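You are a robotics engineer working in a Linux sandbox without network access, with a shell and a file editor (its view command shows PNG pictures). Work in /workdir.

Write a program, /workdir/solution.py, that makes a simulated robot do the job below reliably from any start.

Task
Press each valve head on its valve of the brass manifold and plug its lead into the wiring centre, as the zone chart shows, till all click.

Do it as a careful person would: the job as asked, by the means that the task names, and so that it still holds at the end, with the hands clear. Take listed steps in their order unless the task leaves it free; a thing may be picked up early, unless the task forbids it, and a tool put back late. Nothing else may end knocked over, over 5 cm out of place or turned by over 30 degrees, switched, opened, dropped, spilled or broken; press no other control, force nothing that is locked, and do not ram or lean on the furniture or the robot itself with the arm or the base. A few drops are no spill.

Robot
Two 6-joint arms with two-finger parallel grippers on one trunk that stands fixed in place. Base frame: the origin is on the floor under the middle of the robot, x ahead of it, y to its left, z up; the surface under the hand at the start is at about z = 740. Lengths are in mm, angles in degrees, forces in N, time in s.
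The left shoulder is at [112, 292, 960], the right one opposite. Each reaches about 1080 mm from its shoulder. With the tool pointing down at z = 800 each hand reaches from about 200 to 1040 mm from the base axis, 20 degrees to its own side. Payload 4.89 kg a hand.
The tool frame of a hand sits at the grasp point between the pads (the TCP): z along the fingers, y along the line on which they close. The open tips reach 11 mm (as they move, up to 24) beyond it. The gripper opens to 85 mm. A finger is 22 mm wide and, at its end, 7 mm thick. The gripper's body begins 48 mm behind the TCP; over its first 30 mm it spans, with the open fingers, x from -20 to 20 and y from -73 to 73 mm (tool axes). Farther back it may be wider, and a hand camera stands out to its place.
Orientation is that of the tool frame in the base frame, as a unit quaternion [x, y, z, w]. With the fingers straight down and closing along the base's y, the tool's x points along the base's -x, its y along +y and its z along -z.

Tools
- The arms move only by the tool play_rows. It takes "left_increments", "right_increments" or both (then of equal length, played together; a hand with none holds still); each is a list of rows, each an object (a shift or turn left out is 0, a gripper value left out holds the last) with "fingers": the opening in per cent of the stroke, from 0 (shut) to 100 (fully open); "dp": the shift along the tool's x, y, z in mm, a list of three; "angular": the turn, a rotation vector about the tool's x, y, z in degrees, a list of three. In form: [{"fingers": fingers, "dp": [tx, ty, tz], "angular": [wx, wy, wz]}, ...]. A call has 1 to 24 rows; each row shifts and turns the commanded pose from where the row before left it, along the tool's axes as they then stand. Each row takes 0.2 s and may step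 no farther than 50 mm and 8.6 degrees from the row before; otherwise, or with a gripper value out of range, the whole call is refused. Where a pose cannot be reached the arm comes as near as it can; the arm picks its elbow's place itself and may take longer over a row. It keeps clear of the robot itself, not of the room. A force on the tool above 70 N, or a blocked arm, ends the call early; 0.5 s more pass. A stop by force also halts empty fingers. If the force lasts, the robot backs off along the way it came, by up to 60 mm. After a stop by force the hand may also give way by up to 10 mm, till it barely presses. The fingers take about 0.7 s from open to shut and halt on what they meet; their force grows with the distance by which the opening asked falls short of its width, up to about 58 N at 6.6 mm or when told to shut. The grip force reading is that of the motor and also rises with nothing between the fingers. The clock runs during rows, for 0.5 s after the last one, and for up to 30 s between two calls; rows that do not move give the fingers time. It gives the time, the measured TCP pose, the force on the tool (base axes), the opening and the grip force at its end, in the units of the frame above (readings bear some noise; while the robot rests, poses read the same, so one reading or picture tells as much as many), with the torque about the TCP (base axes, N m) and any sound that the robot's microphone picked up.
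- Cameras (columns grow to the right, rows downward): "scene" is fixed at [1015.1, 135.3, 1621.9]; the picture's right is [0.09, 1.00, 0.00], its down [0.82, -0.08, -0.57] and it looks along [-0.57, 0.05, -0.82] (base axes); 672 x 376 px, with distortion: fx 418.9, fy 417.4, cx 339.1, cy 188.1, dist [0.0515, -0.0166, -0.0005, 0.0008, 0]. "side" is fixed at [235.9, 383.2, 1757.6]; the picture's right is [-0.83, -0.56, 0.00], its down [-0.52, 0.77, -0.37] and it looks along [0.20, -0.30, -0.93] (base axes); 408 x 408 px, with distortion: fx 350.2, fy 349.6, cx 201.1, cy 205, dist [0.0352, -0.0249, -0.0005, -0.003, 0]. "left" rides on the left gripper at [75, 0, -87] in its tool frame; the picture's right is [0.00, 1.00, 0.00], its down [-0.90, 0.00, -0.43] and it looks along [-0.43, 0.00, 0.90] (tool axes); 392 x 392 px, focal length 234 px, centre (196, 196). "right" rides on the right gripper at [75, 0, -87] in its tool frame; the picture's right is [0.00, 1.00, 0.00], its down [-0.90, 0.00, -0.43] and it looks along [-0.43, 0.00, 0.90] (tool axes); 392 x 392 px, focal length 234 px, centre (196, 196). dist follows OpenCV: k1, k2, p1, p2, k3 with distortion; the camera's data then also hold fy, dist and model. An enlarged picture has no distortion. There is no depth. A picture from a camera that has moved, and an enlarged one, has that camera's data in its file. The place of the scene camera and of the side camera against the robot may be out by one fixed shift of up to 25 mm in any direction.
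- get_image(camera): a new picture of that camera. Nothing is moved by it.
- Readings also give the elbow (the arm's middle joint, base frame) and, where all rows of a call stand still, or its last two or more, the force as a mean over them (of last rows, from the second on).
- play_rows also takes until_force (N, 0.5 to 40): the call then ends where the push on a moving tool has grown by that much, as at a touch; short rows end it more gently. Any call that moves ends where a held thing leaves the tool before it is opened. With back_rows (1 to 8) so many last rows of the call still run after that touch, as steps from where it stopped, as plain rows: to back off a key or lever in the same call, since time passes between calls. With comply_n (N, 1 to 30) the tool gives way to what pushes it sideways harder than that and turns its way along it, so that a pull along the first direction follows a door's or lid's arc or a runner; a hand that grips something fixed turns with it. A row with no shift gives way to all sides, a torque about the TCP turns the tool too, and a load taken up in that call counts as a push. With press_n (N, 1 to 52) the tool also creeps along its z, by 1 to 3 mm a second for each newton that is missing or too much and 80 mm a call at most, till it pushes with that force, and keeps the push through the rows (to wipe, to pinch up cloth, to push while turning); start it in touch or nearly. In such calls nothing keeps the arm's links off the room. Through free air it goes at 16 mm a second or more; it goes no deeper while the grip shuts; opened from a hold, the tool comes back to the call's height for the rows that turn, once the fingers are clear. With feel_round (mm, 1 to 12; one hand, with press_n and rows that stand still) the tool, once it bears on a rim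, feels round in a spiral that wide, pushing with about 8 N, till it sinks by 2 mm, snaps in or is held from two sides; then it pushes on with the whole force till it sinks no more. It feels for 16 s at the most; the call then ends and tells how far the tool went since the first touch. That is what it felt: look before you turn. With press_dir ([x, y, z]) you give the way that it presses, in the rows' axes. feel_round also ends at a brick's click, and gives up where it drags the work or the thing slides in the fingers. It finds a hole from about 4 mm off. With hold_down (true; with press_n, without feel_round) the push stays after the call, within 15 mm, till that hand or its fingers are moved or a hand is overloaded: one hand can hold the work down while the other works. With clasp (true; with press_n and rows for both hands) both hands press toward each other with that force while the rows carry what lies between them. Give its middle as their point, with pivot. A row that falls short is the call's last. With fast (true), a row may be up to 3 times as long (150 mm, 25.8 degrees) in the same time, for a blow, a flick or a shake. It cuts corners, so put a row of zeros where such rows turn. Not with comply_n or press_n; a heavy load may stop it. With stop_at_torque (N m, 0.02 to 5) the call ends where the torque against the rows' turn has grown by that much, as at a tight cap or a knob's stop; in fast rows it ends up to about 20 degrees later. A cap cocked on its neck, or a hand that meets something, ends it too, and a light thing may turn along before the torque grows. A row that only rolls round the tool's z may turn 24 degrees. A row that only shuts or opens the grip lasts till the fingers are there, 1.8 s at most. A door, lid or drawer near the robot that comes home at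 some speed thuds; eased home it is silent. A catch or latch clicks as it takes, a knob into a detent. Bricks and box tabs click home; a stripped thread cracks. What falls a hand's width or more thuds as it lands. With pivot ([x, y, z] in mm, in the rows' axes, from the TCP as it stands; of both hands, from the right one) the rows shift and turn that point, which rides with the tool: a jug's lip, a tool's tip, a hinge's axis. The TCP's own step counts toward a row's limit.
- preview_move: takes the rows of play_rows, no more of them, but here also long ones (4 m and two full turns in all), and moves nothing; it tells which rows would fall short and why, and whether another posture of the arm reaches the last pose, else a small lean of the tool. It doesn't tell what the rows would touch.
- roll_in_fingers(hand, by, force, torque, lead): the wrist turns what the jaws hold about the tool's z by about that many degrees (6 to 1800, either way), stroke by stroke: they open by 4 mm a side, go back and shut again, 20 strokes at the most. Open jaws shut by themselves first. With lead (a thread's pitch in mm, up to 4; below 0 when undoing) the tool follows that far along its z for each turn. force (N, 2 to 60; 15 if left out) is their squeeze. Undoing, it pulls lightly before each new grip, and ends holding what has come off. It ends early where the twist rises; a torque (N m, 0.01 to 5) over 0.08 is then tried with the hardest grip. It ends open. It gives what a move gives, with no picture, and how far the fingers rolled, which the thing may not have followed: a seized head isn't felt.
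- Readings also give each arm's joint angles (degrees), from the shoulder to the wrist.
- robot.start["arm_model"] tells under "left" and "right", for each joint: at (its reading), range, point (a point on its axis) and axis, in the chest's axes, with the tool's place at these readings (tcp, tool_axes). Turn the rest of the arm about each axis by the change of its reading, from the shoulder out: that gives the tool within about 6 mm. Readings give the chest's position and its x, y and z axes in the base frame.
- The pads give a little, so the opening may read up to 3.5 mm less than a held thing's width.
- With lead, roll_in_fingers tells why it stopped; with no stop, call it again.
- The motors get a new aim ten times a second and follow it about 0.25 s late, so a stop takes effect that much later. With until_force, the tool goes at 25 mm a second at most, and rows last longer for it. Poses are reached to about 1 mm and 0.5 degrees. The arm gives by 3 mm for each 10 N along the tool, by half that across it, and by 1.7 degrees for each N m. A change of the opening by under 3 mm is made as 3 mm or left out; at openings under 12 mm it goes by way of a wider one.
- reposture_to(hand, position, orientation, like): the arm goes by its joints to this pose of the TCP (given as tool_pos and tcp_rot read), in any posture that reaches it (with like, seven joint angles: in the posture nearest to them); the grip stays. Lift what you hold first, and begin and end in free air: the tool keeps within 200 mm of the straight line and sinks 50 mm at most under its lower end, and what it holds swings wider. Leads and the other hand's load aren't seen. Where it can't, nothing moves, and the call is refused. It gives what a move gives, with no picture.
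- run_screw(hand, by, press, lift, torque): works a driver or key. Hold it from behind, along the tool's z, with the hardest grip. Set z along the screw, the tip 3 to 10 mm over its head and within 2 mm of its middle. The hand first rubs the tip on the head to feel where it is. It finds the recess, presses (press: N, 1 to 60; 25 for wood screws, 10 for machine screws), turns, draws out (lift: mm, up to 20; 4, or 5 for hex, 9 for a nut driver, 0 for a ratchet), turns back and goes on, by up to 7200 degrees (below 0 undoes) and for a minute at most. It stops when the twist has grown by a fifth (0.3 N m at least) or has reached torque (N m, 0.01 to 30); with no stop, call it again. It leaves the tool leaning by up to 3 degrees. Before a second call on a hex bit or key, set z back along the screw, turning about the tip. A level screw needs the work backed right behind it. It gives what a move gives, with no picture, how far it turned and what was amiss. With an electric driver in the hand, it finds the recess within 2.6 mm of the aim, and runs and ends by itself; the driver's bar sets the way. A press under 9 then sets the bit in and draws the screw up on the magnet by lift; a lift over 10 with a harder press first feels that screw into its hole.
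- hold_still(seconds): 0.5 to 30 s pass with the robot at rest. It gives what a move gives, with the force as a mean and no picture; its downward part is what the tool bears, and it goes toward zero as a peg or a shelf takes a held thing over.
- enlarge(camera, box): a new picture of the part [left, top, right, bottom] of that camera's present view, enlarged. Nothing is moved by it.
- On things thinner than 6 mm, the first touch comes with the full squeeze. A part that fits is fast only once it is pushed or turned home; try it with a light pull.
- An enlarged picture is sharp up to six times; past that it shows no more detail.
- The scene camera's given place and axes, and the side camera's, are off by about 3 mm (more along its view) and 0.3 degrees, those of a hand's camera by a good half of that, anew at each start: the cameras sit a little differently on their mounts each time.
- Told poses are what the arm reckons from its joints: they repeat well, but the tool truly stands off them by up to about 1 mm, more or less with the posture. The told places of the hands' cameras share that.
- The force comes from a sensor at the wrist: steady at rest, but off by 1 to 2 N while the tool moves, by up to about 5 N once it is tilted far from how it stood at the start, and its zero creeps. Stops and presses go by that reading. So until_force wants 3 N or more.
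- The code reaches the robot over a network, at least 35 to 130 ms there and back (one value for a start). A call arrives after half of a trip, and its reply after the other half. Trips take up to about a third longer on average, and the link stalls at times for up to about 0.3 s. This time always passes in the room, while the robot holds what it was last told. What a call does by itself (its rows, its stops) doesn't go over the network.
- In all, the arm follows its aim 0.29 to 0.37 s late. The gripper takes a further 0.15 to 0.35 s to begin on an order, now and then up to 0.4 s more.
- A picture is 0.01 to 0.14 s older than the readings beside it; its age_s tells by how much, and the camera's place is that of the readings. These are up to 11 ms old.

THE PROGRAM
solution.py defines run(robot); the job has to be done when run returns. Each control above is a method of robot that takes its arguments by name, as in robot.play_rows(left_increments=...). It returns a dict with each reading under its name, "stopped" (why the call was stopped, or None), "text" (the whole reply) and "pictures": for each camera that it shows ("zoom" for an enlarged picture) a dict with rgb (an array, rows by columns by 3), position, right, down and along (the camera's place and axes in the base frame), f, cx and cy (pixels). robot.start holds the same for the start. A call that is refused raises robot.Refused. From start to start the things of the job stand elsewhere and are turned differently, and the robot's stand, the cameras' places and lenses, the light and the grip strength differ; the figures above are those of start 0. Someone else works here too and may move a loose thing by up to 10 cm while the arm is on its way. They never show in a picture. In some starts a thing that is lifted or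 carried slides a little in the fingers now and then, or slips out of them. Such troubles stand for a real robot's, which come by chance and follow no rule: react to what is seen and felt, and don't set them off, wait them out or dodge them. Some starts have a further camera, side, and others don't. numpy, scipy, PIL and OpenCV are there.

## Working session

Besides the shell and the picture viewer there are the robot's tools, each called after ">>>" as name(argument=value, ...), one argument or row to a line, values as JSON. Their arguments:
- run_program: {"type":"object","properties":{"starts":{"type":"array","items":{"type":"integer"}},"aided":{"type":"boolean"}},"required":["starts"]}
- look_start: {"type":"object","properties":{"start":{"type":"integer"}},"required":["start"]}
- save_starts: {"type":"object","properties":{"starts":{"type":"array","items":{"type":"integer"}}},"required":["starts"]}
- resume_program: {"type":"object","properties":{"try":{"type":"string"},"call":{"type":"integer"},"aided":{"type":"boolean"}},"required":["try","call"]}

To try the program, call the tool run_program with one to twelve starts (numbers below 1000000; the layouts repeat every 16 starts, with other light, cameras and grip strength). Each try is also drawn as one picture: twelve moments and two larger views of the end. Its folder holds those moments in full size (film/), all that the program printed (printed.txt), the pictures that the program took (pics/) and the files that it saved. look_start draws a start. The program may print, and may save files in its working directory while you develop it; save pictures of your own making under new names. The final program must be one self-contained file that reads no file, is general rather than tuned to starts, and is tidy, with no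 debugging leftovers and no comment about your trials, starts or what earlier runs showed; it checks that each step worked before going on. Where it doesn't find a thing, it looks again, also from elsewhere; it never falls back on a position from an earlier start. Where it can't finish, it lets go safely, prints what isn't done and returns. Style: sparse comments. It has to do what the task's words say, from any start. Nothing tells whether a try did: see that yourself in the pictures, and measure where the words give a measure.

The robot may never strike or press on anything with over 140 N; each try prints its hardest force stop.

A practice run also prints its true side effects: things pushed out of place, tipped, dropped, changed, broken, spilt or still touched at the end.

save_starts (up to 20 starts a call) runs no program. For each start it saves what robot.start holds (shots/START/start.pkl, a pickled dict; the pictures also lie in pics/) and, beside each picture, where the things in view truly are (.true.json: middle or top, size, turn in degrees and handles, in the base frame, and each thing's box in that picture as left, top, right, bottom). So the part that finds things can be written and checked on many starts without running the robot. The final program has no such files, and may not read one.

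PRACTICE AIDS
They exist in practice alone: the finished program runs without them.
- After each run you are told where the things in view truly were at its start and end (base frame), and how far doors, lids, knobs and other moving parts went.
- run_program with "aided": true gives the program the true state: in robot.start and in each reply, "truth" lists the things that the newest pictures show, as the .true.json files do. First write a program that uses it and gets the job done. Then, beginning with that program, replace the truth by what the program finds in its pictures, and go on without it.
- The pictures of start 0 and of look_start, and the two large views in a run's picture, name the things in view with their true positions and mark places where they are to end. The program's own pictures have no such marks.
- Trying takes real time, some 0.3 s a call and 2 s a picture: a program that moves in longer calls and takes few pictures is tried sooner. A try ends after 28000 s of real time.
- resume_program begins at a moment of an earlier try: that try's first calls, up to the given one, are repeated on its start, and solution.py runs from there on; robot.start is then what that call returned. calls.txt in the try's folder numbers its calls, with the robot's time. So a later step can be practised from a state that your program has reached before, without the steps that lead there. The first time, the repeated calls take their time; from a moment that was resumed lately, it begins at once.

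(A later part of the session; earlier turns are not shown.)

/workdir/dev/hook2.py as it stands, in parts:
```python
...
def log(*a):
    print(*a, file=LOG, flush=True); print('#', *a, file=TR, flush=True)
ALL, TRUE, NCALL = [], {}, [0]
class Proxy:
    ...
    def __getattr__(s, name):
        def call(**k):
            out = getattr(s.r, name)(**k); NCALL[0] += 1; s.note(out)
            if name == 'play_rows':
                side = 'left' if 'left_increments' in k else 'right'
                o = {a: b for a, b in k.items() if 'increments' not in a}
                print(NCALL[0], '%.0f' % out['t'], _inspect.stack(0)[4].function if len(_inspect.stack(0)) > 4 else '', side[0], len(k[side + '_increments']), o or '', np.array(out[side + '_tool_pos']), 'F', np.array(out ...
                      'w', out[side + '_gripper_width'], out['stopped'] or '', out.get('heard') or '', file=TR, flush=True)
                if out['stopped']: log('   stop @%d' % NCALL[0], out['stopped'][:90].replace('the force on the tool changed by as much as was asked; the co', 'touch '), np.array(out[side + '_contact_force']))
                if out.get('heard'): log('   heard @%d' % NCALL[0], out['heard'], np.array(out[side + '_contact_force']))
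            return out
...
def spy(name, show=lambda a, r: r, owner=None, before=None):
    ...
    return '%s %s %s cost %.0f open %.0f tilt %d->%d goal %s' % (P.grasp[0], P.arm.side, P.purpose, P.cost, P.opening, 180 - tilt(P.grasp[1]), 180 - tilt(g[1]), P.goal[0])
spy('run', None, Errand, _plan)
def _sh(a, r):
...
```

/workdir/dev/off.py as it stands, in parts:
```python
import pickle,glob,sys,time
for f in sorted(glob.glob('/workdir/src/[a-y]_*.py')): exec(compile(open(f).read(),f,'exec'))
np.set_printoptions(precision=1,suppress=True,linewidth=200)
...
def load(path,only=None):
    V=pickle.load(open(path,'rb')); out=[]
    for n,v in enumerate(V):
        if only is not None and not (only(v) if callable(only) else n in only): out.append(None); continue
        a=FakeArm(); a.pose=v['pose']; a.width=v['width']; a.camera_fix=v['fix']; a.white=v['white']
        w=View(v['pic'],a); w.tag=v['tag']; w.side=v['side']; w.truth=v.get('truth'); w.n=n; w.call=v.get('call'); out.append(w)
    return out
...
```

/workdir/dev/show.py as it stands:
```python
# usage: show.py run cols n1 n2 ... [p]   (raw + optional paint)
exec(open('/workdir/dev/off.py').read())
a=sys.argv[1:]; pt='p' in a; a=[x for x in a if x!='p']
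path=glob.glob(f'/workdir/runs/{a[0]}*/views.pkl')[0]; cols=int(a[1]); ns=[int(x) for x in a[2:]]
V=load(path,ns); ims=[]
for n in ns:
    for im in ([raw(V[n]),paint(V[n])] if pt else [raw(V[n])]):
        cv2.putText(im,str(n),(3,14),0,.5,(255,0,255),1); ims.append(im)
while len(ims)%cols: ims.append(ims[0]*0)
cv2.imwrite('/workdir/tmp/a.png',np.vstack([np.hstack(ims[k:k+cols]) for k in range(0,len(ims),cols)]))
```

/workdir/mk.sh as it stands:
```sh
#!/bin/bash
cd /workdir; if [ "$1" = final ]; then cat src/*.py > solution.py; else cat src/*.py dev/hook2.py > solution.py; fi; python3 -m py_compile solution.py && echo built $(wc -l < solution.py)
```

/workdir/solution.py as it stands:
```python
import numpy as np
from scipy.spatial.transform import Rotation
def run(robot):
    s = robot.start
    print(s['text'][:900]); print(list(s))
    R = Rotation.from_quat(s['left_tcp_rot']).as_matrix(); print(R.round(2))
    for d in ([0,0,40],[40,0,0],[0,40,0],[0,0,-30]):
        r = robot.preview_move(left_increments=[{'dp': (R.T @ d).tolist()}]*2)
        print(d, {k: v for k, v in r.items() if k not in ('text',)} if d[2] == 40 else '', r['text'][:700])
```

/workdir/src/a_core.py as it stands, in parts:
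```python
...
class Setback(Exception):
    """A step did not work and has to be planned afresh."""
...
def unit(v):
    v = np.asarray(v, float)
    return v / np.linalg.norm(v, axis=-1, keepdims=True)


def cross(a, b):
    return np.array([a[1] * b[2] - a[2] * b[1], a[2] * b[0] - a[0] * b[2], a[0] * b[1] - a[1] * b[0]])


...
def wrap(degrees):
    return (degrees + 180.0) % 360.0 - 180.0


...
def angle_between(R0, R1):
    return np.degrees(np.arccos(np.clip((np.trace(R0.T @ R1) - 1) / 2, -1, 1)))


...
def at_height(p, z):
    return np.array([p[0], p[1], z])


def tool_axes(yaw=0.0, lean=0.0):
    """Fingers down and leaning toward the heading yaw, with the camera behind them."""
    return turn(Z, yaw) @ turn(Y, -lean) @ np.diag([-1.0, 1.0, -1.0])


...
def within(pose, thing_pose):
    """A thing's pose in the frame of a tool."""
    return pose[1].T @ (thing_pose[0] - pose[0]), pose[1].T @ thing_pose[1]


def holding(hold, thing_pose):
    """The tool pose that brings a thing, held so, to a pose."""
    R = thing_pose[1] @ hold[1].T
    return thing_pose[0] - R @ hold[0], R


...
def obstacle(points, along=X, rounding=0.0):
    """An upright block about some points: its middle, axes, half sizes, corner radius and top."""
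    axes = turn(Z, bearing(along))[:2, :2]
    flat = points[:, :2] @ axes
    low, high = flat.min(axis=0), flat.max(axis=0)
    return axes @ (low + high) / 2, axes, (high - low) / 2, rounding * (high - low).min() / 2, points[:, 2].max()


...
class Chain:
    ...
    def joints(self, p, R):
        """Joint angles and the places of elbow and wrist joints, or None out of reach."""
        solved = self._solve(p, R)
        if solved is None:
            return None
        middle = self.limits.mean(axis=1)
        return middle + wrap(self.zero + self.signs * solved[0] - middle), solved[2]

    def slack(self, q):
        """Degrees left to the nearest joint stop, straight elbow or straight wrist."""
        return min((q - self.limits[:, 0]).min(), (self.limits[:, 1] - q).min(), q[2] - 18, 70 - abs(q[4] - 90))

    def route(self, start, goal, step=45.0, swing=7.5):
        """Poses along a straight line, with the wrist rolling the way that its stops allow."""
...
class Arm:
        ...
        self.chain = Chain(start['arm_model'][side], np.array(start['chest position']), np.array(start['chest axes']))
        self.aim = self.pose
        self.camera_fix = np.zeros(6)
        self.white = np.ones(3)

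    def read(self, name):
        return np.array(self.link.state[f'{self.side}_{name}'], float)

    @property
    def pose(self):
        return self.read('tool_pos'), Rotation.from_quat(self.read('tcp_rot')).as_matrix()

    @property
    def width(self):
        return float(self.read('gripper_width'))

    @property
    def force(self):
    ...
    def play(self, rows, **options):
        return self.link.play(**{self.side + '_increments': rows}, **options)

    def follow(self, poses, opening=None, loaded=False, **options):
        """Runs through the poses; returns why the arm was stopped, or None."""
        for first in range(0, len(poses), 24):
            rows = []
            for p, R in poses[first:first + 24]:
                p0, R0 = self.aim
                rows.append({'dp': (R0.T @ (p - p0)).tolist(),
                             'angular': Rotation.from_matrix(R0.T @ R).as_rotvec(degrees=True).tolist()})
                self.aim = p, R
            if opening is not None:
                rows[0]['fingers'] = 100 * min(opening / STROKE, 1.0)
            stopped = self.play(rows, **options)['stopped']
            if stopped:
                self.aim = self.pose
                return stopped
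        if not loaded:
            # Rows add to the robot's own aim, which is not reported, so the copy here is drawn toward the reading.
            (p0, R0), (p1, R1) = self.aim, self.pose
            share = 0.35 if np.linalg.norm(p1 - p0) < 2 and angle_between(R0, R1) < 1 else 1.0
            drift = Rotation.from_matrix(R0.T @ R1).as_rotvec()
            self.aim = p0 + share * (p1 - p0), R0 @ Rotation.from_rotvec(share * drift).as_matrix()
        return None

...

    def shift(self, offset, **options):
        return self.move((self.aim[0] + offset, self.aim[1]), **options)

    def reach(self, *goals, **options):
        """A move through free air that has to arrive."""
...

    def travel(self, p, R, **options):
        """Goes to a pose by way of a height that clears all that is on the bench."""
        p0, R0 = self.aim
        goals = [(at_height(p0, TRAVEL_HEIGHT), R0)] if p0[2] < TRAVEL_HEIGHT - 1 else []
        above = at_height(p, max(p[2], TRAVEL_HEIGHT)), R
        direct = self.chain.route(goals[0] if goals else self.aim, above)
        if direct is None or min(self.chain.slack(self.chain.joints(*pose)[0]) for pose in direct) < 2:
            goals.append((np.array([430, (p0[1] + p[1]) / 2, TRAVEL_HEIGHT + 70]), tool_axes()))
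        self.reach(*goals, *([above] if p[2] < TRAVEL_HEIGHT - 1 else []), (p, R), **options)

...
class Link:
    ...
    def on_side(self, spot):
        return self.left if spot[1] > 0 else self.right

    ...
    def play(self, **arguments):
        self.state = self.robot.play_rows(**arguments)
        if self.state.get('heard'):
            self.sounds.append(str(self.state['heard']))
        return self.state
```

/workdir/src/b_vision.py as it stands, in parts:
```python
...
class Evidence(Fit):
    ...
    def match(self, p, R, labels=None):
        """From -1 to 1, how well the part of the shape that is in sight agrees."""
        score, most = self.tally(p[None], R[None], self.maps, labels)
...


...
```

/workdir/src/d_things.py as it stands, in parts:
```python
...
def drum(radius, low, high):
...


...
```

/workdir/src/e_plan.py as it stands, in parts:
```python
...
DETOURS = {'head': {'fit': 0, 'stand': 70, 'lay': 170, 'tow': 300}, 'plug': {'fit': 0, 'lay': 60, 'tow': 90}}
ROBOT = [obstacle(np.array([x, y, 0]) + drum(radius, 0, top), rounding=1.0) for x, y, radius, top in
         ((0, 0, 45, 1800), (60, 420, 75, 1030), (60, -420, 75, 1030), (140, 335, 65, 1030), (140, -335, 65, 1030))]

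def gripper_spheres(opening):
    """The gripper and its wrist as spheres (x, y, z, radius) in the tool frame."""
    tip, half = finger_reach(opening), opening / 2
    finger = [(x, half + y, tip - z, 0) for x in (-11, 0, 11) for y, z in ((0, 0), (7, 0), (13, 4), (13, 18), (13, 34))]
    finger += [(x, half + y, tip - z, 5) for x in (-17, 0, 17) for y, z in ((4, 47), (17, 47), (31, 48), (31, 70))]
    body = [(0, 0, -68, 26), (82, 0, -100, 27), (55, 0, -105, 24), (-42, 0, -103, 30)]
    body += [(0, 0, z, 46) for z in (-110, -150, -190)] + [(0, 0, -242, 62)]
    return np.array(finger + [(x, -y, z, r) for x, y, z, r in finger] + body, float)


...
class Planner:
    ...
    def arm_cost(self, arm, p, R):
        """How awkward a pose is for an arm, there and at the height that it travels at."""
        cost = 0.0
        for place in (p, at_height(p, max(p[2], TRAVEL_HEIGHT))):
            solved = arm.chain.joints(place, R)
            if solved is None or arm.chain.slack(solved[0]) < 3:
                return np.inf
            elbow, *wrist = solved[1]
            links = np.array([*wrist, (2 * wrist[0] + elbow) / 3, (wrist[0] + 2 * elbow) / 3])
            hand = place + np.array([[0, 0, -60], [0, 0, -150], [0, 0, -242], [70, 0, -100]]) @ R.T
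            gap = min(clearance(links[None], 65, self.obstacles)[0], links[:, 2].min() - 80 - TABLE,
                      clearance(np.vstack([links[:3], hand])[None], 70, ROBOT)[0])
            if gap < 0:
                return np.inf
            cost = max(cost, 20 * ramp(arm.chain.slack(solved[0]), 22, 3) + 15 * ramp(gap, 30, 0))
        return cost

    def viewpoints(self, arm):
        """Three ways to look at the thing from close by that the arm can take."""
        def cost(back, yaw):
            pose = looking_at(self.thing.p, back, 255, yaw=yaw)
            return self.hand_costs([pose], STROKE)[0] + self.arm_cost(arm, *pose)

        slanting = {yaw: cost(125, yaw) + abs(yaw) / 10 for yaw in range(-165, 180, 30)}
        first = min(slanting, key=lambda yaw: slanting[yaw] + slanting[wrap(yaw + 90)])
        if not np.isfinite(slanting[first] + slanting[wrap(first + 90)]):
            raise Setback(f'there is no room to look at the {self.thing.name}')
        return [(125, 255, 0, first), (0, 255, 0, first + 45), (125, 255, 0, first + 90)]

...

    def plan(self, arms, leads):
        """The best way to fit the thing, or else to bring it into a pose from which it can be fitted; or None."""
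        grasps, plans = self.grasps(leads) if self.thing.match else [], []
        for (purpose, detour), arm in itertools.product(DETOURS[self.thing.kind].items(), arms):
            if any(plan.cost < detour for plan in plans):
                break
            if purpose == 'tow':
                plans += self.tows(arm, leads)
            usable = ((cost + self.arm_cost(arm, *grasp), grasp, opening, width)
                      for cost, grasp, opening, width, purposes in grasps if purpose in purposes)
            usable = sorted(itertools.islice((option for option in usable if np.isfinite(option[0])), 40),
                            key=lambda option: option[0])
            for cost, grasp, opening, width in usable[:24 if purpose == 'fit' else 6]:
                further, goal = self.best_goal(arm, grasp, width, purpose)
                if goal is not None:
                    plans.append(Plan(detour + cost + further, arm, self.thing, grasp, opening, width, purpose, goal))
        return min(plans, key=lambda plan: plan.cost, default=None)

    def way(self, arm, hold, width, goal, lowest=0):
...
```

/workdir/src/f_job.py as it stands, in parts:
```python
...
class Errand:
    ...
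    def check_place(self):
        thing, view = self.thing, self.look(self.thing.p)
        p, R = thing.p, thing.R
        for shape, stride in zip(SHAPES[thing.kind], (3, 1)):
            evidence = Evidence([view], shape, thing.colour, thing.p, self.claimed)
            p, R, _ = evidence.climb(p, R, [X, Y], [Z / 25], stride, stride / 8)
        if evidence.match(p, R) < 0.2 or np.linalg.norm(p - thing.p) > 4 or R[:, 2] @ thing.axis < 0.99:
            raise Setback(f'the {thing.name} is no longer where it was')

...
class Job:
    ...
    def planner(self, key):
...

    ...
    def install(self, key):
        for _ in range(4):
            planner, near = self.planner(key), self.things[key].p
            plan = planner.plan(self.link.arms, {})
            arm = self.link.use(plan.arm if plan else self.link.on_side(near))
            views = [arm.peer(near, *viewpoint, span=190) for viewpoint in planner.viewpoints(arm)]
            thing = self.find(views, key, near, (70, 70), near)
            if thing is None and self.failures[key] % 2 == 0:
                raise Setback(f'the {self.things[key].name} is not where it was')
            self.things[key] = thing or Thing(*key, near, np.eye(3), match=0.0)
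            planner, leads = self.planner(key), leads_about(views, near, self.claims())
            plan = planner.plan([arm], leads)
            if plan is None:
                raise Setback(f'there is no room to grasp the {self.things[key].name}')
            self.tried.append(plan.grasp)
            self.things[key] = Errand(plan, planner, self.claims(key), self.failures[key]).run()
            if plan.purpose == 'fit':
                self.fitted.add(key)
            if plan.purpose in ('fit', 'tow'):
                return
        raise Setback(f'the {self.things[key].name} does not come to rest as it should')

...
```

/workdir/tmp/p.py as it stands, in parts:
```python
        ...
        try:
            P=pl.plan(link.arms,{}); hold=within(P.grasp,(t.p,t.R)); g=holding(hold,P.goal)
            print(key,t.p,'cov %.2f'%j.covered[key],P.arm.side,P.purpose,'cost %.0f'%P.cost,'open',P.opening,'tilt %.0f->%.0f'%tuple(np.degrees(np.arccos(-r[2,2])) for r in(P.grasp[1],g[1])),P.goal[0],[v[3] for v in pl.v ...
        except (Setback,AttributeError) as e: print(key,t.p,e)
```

>>> resume_program(
  try="013_start3",
  call=111,
)

```text
start 3: the program ran to its end; ended at 162 s after 4 calls; force stops 0; side effects: none; picture: runs/014_start3/film.png
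truly, at the start (base frame, mm): green valve lead middle [451.0, 16.0, 760.0]; green valve head middle [494.0, -131.0, 766.0], turned 124.0 degrees; green zone plug middle [458.0, 84.0, 748.0], turned 180.0 degrees; red valve lead middle [569.0, -172.0, 747.0]; red valve head middle [604.0, -62.0, 761.0], turned -169.0 degrees; red zone plug middle [559.0, -79.0, 748.0], turned -8.0 degrees; blue valve lead middle [425.0, -213.0, 744.0]; blue valve head middle [346.0, -60.0, 761.0], turned -29.0 degrees; blue zone plug middle [440.0, -88.0, 748.0], turned -1.0 degrees; yellow valve lead middle [509.0, 227.0, 749.0]; yellow valve head middle [390.0, 66.0, 761.0], turned -166.0 degrees; yellow zone plug middle [566.0, 88.0, 748.0], turned 172.0 degrees
truly, at the end (base frame, mm): green valve lead middle [451.0, 16.0, 760.0]; green valve head middle [494.0, -131.0, 766.0], turned 124.0 degrees; green zone plug middle [458.0, 84.0, 748.0], turned 180.0 degrees; red valve lead middle [569.0, -172.0, 747.0]; red valve head middle [604.0, -62.0, 761.0], turned -169.0 degrees; red zone plug middle [559.0, -79.0, 748.0], turned -8.0 degrees; blue valve lead middle [425.0, -213.0, 744.0]; blue valve head middle [346.0, -60.0, 761.0], turned -29.0 degrees; blue zone plug middle [440.0, -88.0, 748.0], turned -1.0 degrees; yellow valve lead middle [509.0, 227.0, 749.0]; yellow valve head middle [390.0, 66.0, 761.0], turned -166.0 degrees; yellow zone plug middle [566.0, 88.0, 748.0], turned 172.0 degrees
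t: 161.6
left_tool_pos: [316.5, -109.1, 884.6]
left_tcp_rot: [-0.467, 0.815, 0.17, 0.297]
left_contact_force: [1.2, -1.4, 0.3]
left_torque: [0.16, 0.16, 0.13]
left_gripper_width: 85.1
left_gripper_force: 0.1
left_joint angles: [63.7, 34.9, 0.0, 85.1, 95.3, 122.5, 130.6]
left_elbow: [160.8, 199.0, 1307.9]
left hand out of reach, approached as far as the arm can: row 1 (row 1: the arm would meet the other arm; short by 25.0 mm and 0.0 degrees)
right_tool_pos: [370.4, -660.0, 1080.7]
right_tcp_rot: [-0.002, 1.0, -0.002, -0.001]
right_contact_force: [0.0, 0.1, -0.3]
right_torque: [-0.02, 0.02, 0.0]
right_gripper_width: 85.1
right_gripper_force: 0.1
right_joint angles: [-57.5, -16.5, 0.0, 113.0, 96.6, 90.2, -57.7]
right_elbow: [1.0, -314.9, 1368.1]
left joints allow a turn about the tool's z of: [0.0, -40.0]
chest position: [-0.1, 0.0, 960.0]
chest axes: [[1.0, 0.0, 0.0], [0.0, 1.0, 0.0], [0.
['stopped', 'text', 't', 'left_tool_pos', 'left_tcp_rot', 'left_contact_force', 'left_torque', 'left_gripper_width', 'left_gripper_force', 'left_joint angles', 'left_elbow', 'left hand out of reach, approached as far as the arm can', 'right_tool_pos', 'right_tcp_rot', 'right_contact_force', 'right_torque', 'right_gripper_width', 'right_gripper_force', 'right_joint angles', 'right_elbow', "left joints allow a turn about the tool's z of", 'chest position', 'chest axes', 'pictures', 'arm_model']
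[[-0.39 -0.86  0.33]
 [-0.66  0.51  0.55]
 [-0.64 -0.   -0.77]]
[0, 0, 40] {'stopped': None, 'left hand would fall short': 'row 1, 2 (row 1: the arm would meet the other arm; short by 40.0 mm and 0.0 degrees; another posture of the arm reaches the last pose)', 'pictures': {}} left hand would fall short: row 1, 2 (row 1: the arm would meet the other arm; short by 40.0 mm and 0.0 degrees; another posture of the arm reaches the last pose)
[40, 0, 0]  every row is in reach
[0, 40, 0]  every row is in reach
[0, 0, -30]  left hand would fall short: row 1, 2 (row 1: the arm would meet the other arm; short by 29.0 mm and 0.0 degrees; no clear posture reaches the last pose from here; it does with the tool turned by [-13.0, -2.0, -7.0] degrees about the base axes)
```

```bash
cd /workdir; ls runs/013_start3/film; ls runs | tail -1
```

```text
00_0s.png
01_12s.png
02_25s.png
03_48s.png
04_62s.png
05_77s.png
06_87s.png
07_100s.png
08_115s.png
09_140s.png
10_158s.png
11_171s.png
014_start3
```

```bash
cd /workdir && python3 dev/show.py 013_start11 4 31 32 38 39 47 p && python3 -c "
import cv2; i=cv2.imread('tmp/a.png'); cv2.imwrite('tmp/a.png',cv2.resize(i,None,fx=.75,fy=.75,interpolation=cv2.INTER_AREA))"; python3 - <<'EOF'
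import pickle,numpy as np
s=pickle.load(open('/workdir/shots/0/start.pkl','rb')); m=s['arm_model']['right']
for k in m: print(k,np.round(m[k],1).tolist())
EOF
```

```text
at [21.6, 13.5, 0.0, 86.4, 100.0, 90.0, 21.6]
range [[-170.0, 170.0], [-95.0, 112.0], [0.0, 0.0], [2.0, 164.0], [-66.0, 273.0], [-170.0, 170.0], [-175.0, 175.0]]
point [[60.0, -420.0, 0.0], [9.2, -291.7, 0.0], [9.2, -291.7, 0.0], [149.6, -377.0, 413.3], [508.6, -234.9, 345.7], [461.8, -116.8, 345.7], [554.9, -80.0, 245.8]]
axis [[0.0, 0.0, 1.0], [-0.4, 0.9, 0.0], [0.0, 0.0, 0.0], [-0.4, 0.9, 0.0], [0.4, -0.9, 0.0], [-0.9, -0.4, -0.0], [0.0, 0.0, -1.0]]Traceback (most recent call last):
  File "<stdin>", line 3, in <module>
    return _wrapfunc(a, 'round', decimals=decimals, out=out)
    return _wrapit(obj, method, *args, **kwds)
    result = getattr(arr, method)(*args, **kwds)
numpy._core._exceptions._UFuncOutputCastingError: Cannot cast ufunc 'multiply' output from dtype('float64') to dtype('bool') with casting rule 'same_kind'
```

View /workdir/tmp/a.png

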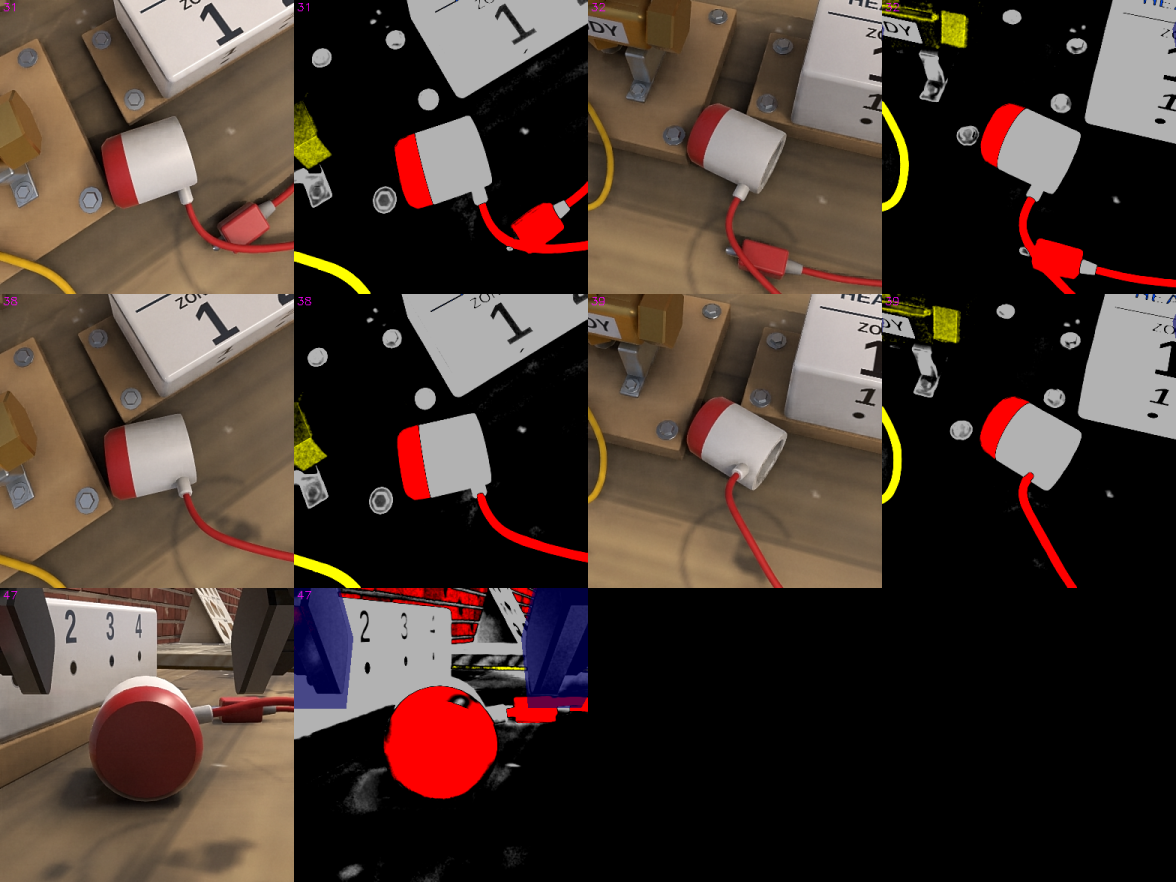

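```bash
cd /workdir && cat > dev/ed.py <<'EOF'
def edit(p,*pairs):
    s=open(p).read()
    for a,b in pairs:
        assert s.count(a)==1,(p,a[:80],s.count(a)); s=s.replace(a,b)
    open(p,'w').write(s)
def between(p,a,b):
    s=open(p).read(); i=s.index(a); return s[i:s.index(b,i)] if b else s[i:]
A,B,C,D,E,F=('/workdir/src/'+n+'.py' for n in('a_core','b_vision','c_fixtures','d_things','e_plan','f_job')); H='/workdir/dev/hook2.py'
EOF
python3 - <<'EOF'
exec(open('/workdir/dev/ed.py').read())
edit(A,(between(A,"    def follow(self","    def shift(self"),'''    def rows(self, poses):
        return [{'dp': (R0.T @ (p1 - p0)).tolist(), 'angular': Rotation.from_matrix(R0.T @ R1).as_rotvec(degrees=True).tolist()}
                for (p0, R0), (p1, R1) in itertools.pairwise([self.aim, *poses])]

    def follow(self, poses, opening=None, loaded=False, **options):
        """Runs through the poses; returns why the arm was stopped, or None."""
        for first in range(0, len(poses), 24):
            leg = poses[first:first + 24]
            rows = self.rows(leg)
            if opening is not None:
                rows[0]['fingers'] = 100 * min(opening / STROKE, 1.0)
            reply = self.play(rows, **options)
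            stopped = reply['stopped'] or ('out of reach' if 'out of reach' in reply['text'] else None)
            self.aim = self.pose if stopped else leg[-1]
            if stopped:
                return stopped
        if not loaded:
            # Rows add to the robot's own aim, which is not reported, so the copy here is drawn toward the reading.
            (p0, R0), (p1, R1) = self.aim, self.pose
            share = 0.35 if np.linalg.norm(p1 - p0) < 2 and angle_between(R0, R1) < 1 else 1.0
            drift = Rotation.from_matrix(R0.T @ R1).as_rotvec()
            self.aim = p0 + share * (p1 - p0), R0 @ Rotation.from_rotvec(share * drift).as_matrix()
        return None

    def path(self, goals, step=45.0, swing=7.5):
        poses = [self.aim]
        for goal in goals:
            leg = self.chain.route(poses[-1], goal, step, swing)
            if leg is None:
                raise Setback('a pose is out of reach')
            poses += leg
        return poses

    def can_pass(self, goals):
        """Asks the robot whether the arm would get through some poses."""
        try:
            poses = self.path(goals, 200, 45)[1:]
            reply = self.link.robot.preview_move(**{self.side + '_increments': self.rows(poses[:24])})
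        except (Setback, self.link.robot.Refused):
            return False
        return 'fall short' not in reply['text']

    def move(self, *goals, step=45.0, swing=7.5, **options):
        """Goes through the goals in straight lines; where the arm cannot go on, it comes back."""
        poses = self.path(goals, step, swing)
        stopped = self.follow(poses[1:], **options)
        if stopped == 'out of reach':
            p, R = self.aim
            last = np.argmin([np.linalg.norm(q - p) + 5 * angle_between(R, S) for q, S in poses])
            self.follow(self.path(poses[max(last - 1, 0)::-1])[1:])
            raise Setback('the arm fell short')
        return stopped

'''),
(between(A,"    def travel(self","    @property\n    def parked"),'''    def overhead(self, p, R):
        """The goals that lead to a pose by way of a height that clears all that is on the bench."""
        p0, R0 = self.aim
        goals = [(at_height(p0, TRAVEL_HEIGHT), R0)] if p0[2] < TRAVEL_HEIGHT - 1 else []
        above = at_height(p, max(p[2], TRAVEL_HEIGHT)), R
        direct = self.chain.route(goals[0] if goals else self.aim, above)
        if direct is None or min(self.chain.slack(self.chain.joints(*pose)[0]) for pose in direct) < 2:
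            goals.append((np.array([430, (p0[1] + p[1]) / 2, TRAVEL_HEIGHT + 70]), tool_axes()))
        return goals + ([above] if p[2] < TRAVEL_HEIGHT - 1 else []) + [(p, R)]

    def travel(self, p, R, **options):
        try:
            self.reach(*self.overhead(p, R), **options)
        except Setback:
            self.escape()
            self.reach(*self.overhead(p, R), **options)

    def escape(self):
        """Finds a way up to where the arm has room all round."""
        p, R = self.aim
        free = np.array([480, self.rest[1] / 4, TRAVEL_HEIGHT + 90]), tool_axes()
        for offset in (Z * 0, X * 40, X * 80, Y * self.rest[1] / 10, -R[:, 2] * 50, -X * 50):
            goals = [(p + offset, R), (at_height(p + offset, max(p[2], TRAVEL_HEIGHT)), R), free]
            if self.can_pass(goals):
                return self.move(*goals, step=25, until_force=25)

'''))
edit(E,(between(E,"ROBOT = [","\n\ndef gripper_spheres"),'''# The mast, both shoulders and the parked arm's upper link, as x, y toward the parked arm, radius and top.
BODY = (0, 0, 45, 1800), (60, -420, 75, 1030), (60, 420, 75, 1030), (175, 347, 70, 1030), (150, 300, 85, 1430)
ROBOT = {side: [obstacle(np.array([x, sign * y, 0]) + drum(radius, 0, top), rounding=1.0) for x, y, radius, top in BODY]
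         for side, sign in (('left', -1), ('right', 1))}
'''),("70, ROBOT)[0])","70, ROBOT[arm.side])[0])"),
("    def viewpoints(self, arm):","    def viewpoints(self, arm, attempt):"),
("abs(yaw) / 10 for yaw","abs(yaw + 45 - 50 * ((attempt + 1) % 3 - 1)) / 10 for yaw"),
("""        return min(plans, key=lambda plan: plan.cost, default=None)
""","""        return sorted(plans, key=lambda plan: plan.cost)

    def feasible(self, plan):
        \"\"\"Whether the robot agrees that the arm gets to the grasp, on to the goal and away again.\"\"\"
        arm, (p0, R0) = plan.arm, plan.grasp
        hold = within(plan.grasp, (self.thing.p, self.thing.R))
        p1, R1 = plan.goal if plan.purpose == 'tow' else holding(hold, plan.goal)
        height, clear = max(p0[2], p1[2]) + 60, p1 - R1[:, 2] * HOVER
        goals = [plan.grasp, (at_height(p0, height), R0), (at_height(p1, height), R1), (p1, R1), (clear, R1),
                 (at_height(clear, max(clear[2], TRAVEL_HEIGHT)), R1)]
        try:
            return arm.can_pass(arm.overhead(p0 - R0[:, 2] * HOVER, R0) + goals)
        except Setback:
            return False
"""),
("    def plan(self, arms, leads):\n        \"\"\"The best way to fit the thing, or else to bring it into a pose from which it can be fitted; or None.\"\"\"",
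 "    def plans(self, arms, leads):\n        \"\"\"Ways to fit the thing, or else to bring it into a pose from which it can be fitted; the best first.\"\"\""))
edit(F,("""            plan = planner.plan(self.link.arms, {})
            arm = self.link.use(plan.arm if plan else self.link.on_side(near))
""","""            plans = planner.plans(self.link.arms, {})
            arm = self.link.use(plans[0].arm if plans and self.failures[key] % 3 < 2 else self.link.on_side(near))
"""),("planner.viewpoints(arm)]","planner.viewpoints(arm, self.failures[key])]"),
("            plan = planner.plan([arm], leads)\n","            plan = next(filter(planner.feasible, planner.plans([arm], leads)[:12]), None)\n"),
("        if evidence.match(p, R) < 0.2 or np.linalg.norm(p - thing.p) > 4 or R[:, 2] @ thing.axis < 0.99:\n",
 "        aside = np.linalg.norm(cross(p - thing.p, unit(p - view.place)))\n        if evidence.match(p, R) < 0.1 or aside > 4 or np.linalg.norm(p - thing.p) > 12 or R[:, 2] @ thing.axis < 0.95:\n"))
edit(H,("spy('run', None","spy('feasible', lambda a, r: None if r else 'NO', Planner)\nspy('escape', lambda a, r: 'done', Arm)\nspy('run', None"),
("                if out['stopped']: log(","                if 'out of reach' in out['text']: log('   short @%d' % NCALL[0], [v for k, v in out.items() if 'out of reach' in k])\n                if out['stopped']: log("))
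EOF
sed -i 's/pl.plan(link.arms,{})/(pl.plans(link.arms,{})+[None])[0]/; s/pl.viewpoints(P.arm)/pl.viewpoints(P.arm,0)/' tmp/p.py; python3 tmp/p.py 19 2>/dev/null; ./mk.sh
```

```text
== 19 4.6
('head', 'red') [604.1 -62.6 761.3] cov 0.00 left lay cost 226 open 70.0 tilt 0->0 [515.  175.  761.3] [-135, -90, -45] 0.7s
('head', 'blue') [345.2 -60.7 761.3] cov 0.00 left stand cost 124 open 60.6 tilt 30->60 [515. 175. 766.] [-135, -90, -45] 0.7s
('head', 'yellow') [390.   65.1 761.3] cov 0.00 right stand cost 111 open 60.6 tilt 40->50 [515. 175. 766.] [-105, -60, -15] 0.7s
('head', 'green') [ 491.9 -131.8  766. ] cov 0.00 right lay cost 209 open 60.6 tilt 45->45 [ 505.  -165.   761.3] [-105, -60, -15] 0.6s
('plug', 'green') [458.  84. 748.] cov 0.00 left fit cost 17 open 34.0 tilt 30->30 [ 636.  -225.   784.4] [-135, -90, -45] 0.3s
('plug', 'red') [559.4 -79.1 748. ] 'NoneType' object has no attribute 'grasp'
('plug', 'blue') [439.6 -88.2 748. ] cov 0.00 left lay cost 93 open 34.0 tilt 15->15 [ 535. -235.  748.] [-135, -90, -45] 0.4s
('plug', 'yellow') [566.8  87.4 749.5] cov 0.00 left fit cost 36 open 25.0 tilt 27->20 [ 636.  -175.   784.4] [-135, -90, -45] 0.1s
built 1833
```

```bash
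cd /workdir && python3 - <<'EOF'
exec(open('/workdir/dev/ed.py').read())
edit(E,("cost(125, yaw) + abs(yaw + 45 - 50 * ((attempt + 1) % 3 - 1)) / 10 for yaw in range(-165, 180, 30)}","cost(125, yaw) for yaw in range(-165, 180, 30)}\n        wanted = (-45, -105, 15)[attempt % 3]"),
("slanting[yaw] + slanting[wrap(yaw + 90)])\n        if not","slanting[yaw] + slanting[wrap(yaw + 90)] + abs(yaw - wanted) / 6)\n        if not"))
EOF
./mk.sh
```

```text
built 1834
```

>>> run_program(
  starts=[1,3,10,11],
  aided=true,
)

```text
start 1: the program ran to its end; ended at 1600 s after 935 calls; force stops 0; side effects: none; picture: runs/015_start1/film.png
truly, at the start (base frame, mm): green valve lead middle [612.0, 32.0, 753.0]; green valve head middle [674.0, -91.0, 761.0], turned -166.0 degrees; green zone plug middle [513.0, 106.0, 748.0], turned 180.0 degrees; red valve lead middle [511.0, -119.0, 744.0]; red valve head middle [446.0, 53.0, 761.0], turned 176.0 degrees; red zone plug middle [545.0, -64.0, 748.0], turned -11.0 degrees; blue valve lead middle [477.0, -260.0, 744.0]; blue valve head middle [425.0, -75.0, 761.0], turned -85.0 degrees; blue zone plug middle [499.0, -114.0, 748.0], turned -6.0 degrees; yellow valve lead middle [628.0, 304.0, 743.0]; yellow valve head middle [572.0, 138.0, 766.0], turned 170.0 degrees; yellow zone plug middle [624.0, 138.0, 748.0], turned 170.0 degrees
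truly, at the end (base frame, mm): green valve lead middle [652.0, -17.0, 793.0]; green valve head middle [725.0, 243.0, 856.0], turned -56.0 degrees; green zone plug middle [686.0, -225.0, 784.0], turned -90.0 degrees; red valve lead middle [591.0, -17.0, 772.0]; red valve head middle [725.0, 181.0, 856.0], turned -55.0 degrees; red zone plug middle [682.0, -125.0, 783.0], turned -91.0 degrees; blue valve lead middle [588.0, -80.0, 766.0]; blue valve head middle [725.0, 119.0, 856.0], turned -54.0 degrees; blue zone plug middle [685.0, -275.0, 784.0], turned -91.0 degrees; yellow valve lead middle [615.0, -101.0, 764.0]; yellow valve head middle [725.0, 57.0, 856.0], turned -57.0 degrees; yellow zone plug middle [686.0, -175.0, 784.0], turned -90.0 degrees
Trying again: the green head slipped
Trying again: something is in the way of the red lead
Trying again: the red plug does not go home
Trying again: the green plug is no longer where it was
All heads and plugs have clicked home.

start 3: the program ran to its end; ended at 2993 s after 1665 calls; force stops 0; side effects: none; picture: runs/015_start3/film.png
truly, at the start (base frame, mm): green valve lead middle [451.0, 16.0, 760.0]; green valve head middle [494.0, -131.0, 766.0], turned 124.0 degrees; green zone plug middle [458.0, 84.0, 748.0], turned 180.0 degrees; red valve lead middle [569.0, -172.0, 747.0]; red valve head middle [604.0, -62.0, 761.0], turned -169.0 degrees; red zone plug middle [559.0, -79.0, 748.0], turned -8.0 degrees; blue valve lead middle [425.0, -213.0, 744.0]; blue valve head middle [346.0, -60.0, 761.0], turned -29.0 degrees; blue zone plug middle [440.0, -88.0, 748.0], turned -1.0 degrees; yellow valve lead middle [509.0, 227.0, 749.0]; yellow valve head middle [390.0,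 66.0, 761.0], turned -166.0 degrees; yellow zone plug middle [566.0, 88.0, 748.0], turned 172.0 degrees
truly, at the end (base frame, mm): green valve lead middle [501.0, -64.0, 753.0]; green valve head middle [568.0, -136.0, 762.0], turned -42.0 degrees; green zone plug middle [479.0, 61.0, 748.0], turned -118.0 degrees; red valve lead middle [581.0, -45.0, 765.0]; red valve head middle [577.0, 161.0, 766.0], turned -121.0 degrees; red zone plug middle [607.0, -34.0, 748.0], turned -2.0 degrees; blue valve lead middle [564.0, -56.0, 785.0]; blue valve head middle [675.0, 119.0, 856.0], turned -54.0 degrees; blue zone plug middle [635.0, -275.0, 783.0], turned -91.0 degrees; yellow valve lead middle [573.0, -87.0, 784.0]; yellow valve head middle [675.0, 57.0, 856.0], turned -57.0 degrees; yellow zone plug middle [632.0, -174.0, 783.0], turned 93.0 degrees
Trying again: the yellow head is no longer where it was
Trying again: the red head slipped
Trying again: something is in the way of the yellow plug
Trying again: the red head sits askew in the fingers
Trying again: the green head is held back
Trying again: the green head is held back
Trying again: the green head is held back
Trying again: the green head is held back
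Trying again: the green head is held back
Trying again: the green head is held back
Trying again: the green head is held back
Trying again: the green head is held back
Trying again: the red head sits askew in the fingers
Trying again: the red head does not come to rest as it should
Trying again: the green head is held back
Trying again: the red head slipped
Trying again: something is in the way of the red head
Trying again: the fingers did not close cleanly on the green head
Trying again: the red head does not come to rest as it should
Trying again: the red head slipped
Trying again: the red head is held back
Trying again: something is in the way of the red head
Not done: the green head, the red head, the green plug, the red plug.

start 10: the program ran to its end; ended at 1601 s after 886 calls; force stops 0; side effects: none; picture: runs/015_start10/film.png
truly, at the start (base frame, mm): green valve lead middle [266.0, 173.0, 744.0]; green valve head middle [339.0, 26.0, 761.0], turned 12.0 degrees; green zone plug middle [327.0, 126.0, 748.0], turned 169.0 degrees; red valve lead middle [383.0, -245.0, 744.0]; red valve head middle [472.0, -129.0, 761.0], turned 171.0 degrees; red zone plug middle [410.0, -84.0, 748.0], turned 0.0 degrees; blue valve lead middle [358.0, -125.0, 751.0]; blue valve head middle [237.0, -66.0, 761.0], turned 59.0 degrees; blue zone plug middle [317.0, -111.0, 748.0], turned -2.0 degrees; yellow valve lead middle [331.0, 212.0, 747.0]; yellow valve head middle [248.0, 56.0, 762.0], turned 173.0 degrees; yellow zone plug middle [394.0, 162.0, 748.0], turned -162.0 degrees; zone chart middle [691.0, 0.0, 876.0], turned -91.0 degrees
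truly, at the end (base frame, mm): green valve lead middle [434.0, 3.0, 789.0]; green valve head middle [525.0, 243.0, 856.0], turned -58.0 degrees; green zone plug middle [485.0, -225.0, 784.0], turned -91.0 degrees; red valve lead middle [394.0, -26.0, 767.0]; red valve head middle [525.0, 181.0, 856.0], turned -58.0 degrees; red zone plug middle [486.0, -125.0, 784.0], turned -89.0 degrees; blue valve lead middle [449.0, -115.0, 798.0]; blue valve head middle [525.0, 119.0, 856.0], turned -57.0 degrees; blue zone plug middle [485.0, -274.0, 785.0], turned 88.0 degrees; yellow valve lead middle [416.0, -126.0, 799.0]; yellow valve head middle [525.0, 57.0, 856.0], turned -55.0 degrees; yellow zone plug middle [485.0, -175.0, 783.0], turned -90.0 degrees
Trying again: the arm fell short
Trying again: the red head is no longer where it was
Trying again: the arm fell short
Trying again: the yellow plug is held back
Trying again: the arm fell short
Trying again: the green plug does not go home
All heads and plugs have clicked home.

start 11: the program ran to its end; ended at 1275 s after 755 calls; force stops 0; side effects: none; picture: runs/015_start11/film.png
truly, at the start (base frame, mm): green valve lead middle [455.0, 118.0, 745.0]; green valve head middle [373.0, 2.0, 761.0], turned 109.0 degrees; green zone plug middle [414.0, 79.0, 748.0], turned -169.0 degrees; red valve lead middle [484.0, -303.0, 746.0]; red valve head middle [573.0, -150.0, 761.0], turned 167.0 degrees; red zone plug middle [510.0, -184.0, 748.0], turned 0.0 degrees; blue valve lead middle [417.0, -238.0, 745.0]; blue valve head middle [407.0, -83.0, 762.0], turned -50.0 degrees; blue zone plug middle [357.0, -101.0, 748.0], turned -1.0 degrees; yellow valve lead middle [562.0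, 83.0, 757.0]; yellow valve head middle [490.0, -7.0, 761.0], turned -94.0 degrees; yellow zone plug middle [502.0, 60.0, 748.0], turned 169.0 degrees; zone chart middle [854.0, 25.0, 876.0], turned -104.0 degrees
truly, at the end (base frame, mm): green valve lead middle [511.0, -104.0, 781.0]; green valve head middle [625.0, 143.0, 856.0], turned -55.0 degrees; green zone plug middle [585.0, -325.0, 784.0], turned -90.0 degrees; red valve lead middle [517.0, -139.0, 772.0]; red valve head middle [625.0, 81.0, 856.0], turned -56.0 degrees; red zone plug middle [585.0, -225.0, 784.0], turned -89.0 degrees; blue valve lead middle [548.0, -181.0, 771.0]; blue valve head middle [625.0, 19.0, 856.0], turned -91.0 degrees; blue zone plug middle [585.0, -375.0, 784.0], turned -90.0 degrees; yellow valve lead middle [505.0, -150.0, 768.0]; yellow valve head middle [625.0, -43.0, 856.0], turned -55.0 degrees; yellow zone plug middle [586.0, -275.0, 784.0], turned -90.0 degrees
Trying again: a pose is out of reach
Trying again: a pose is out of reach
Trying again: the green head sits askew in the fingers
Trying again: the green head slipped
All heads and plugs have clicked home.
```

```bash
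cd /workdir; ls -l --time-style=full-iso runs/015_*/log.txt
```

```text
-rw-r--r-- 1 agent agent 11434 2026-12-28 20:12:49.905157414 +0000 runs/015_start1/log.txt
-rw-r--r-- 1 agent agent 11421 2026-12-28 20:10:55.148779914 +0000 runs/015_start10/log.txt
-rw-r--r-- 1 agent agent  9110 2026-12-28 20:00:40.729098187 +0000 runs/015_start11/log.txt
-rw-r--r-- 1 agent agent 29064 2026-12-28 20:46:32.409540561 +0000 runs/015_start3/log.txt
```

```bash
cd /workdir && wc -l src/*.py && ls runs | tail -20 && df -h . | tail -1
```

```text
  393 src/a_core.py
  336 src/b_vision.py
  267 src/c_fixtures.py
  184 src/d_things.py
  243 src/e_plan.py
  331 src/f_job.py
 1754 total
009_start26
009_start27
010_start17
010_start19
010_start27
010_start28
011_start17
011_start19
011_start20
011_start26
012_start0
013_start1
013_start10
013_start11
013_start3
014_start3
015_start1
015_start10
015_start11
015_start3
/dev/vda        252G  2.9G   79G   4% /
```

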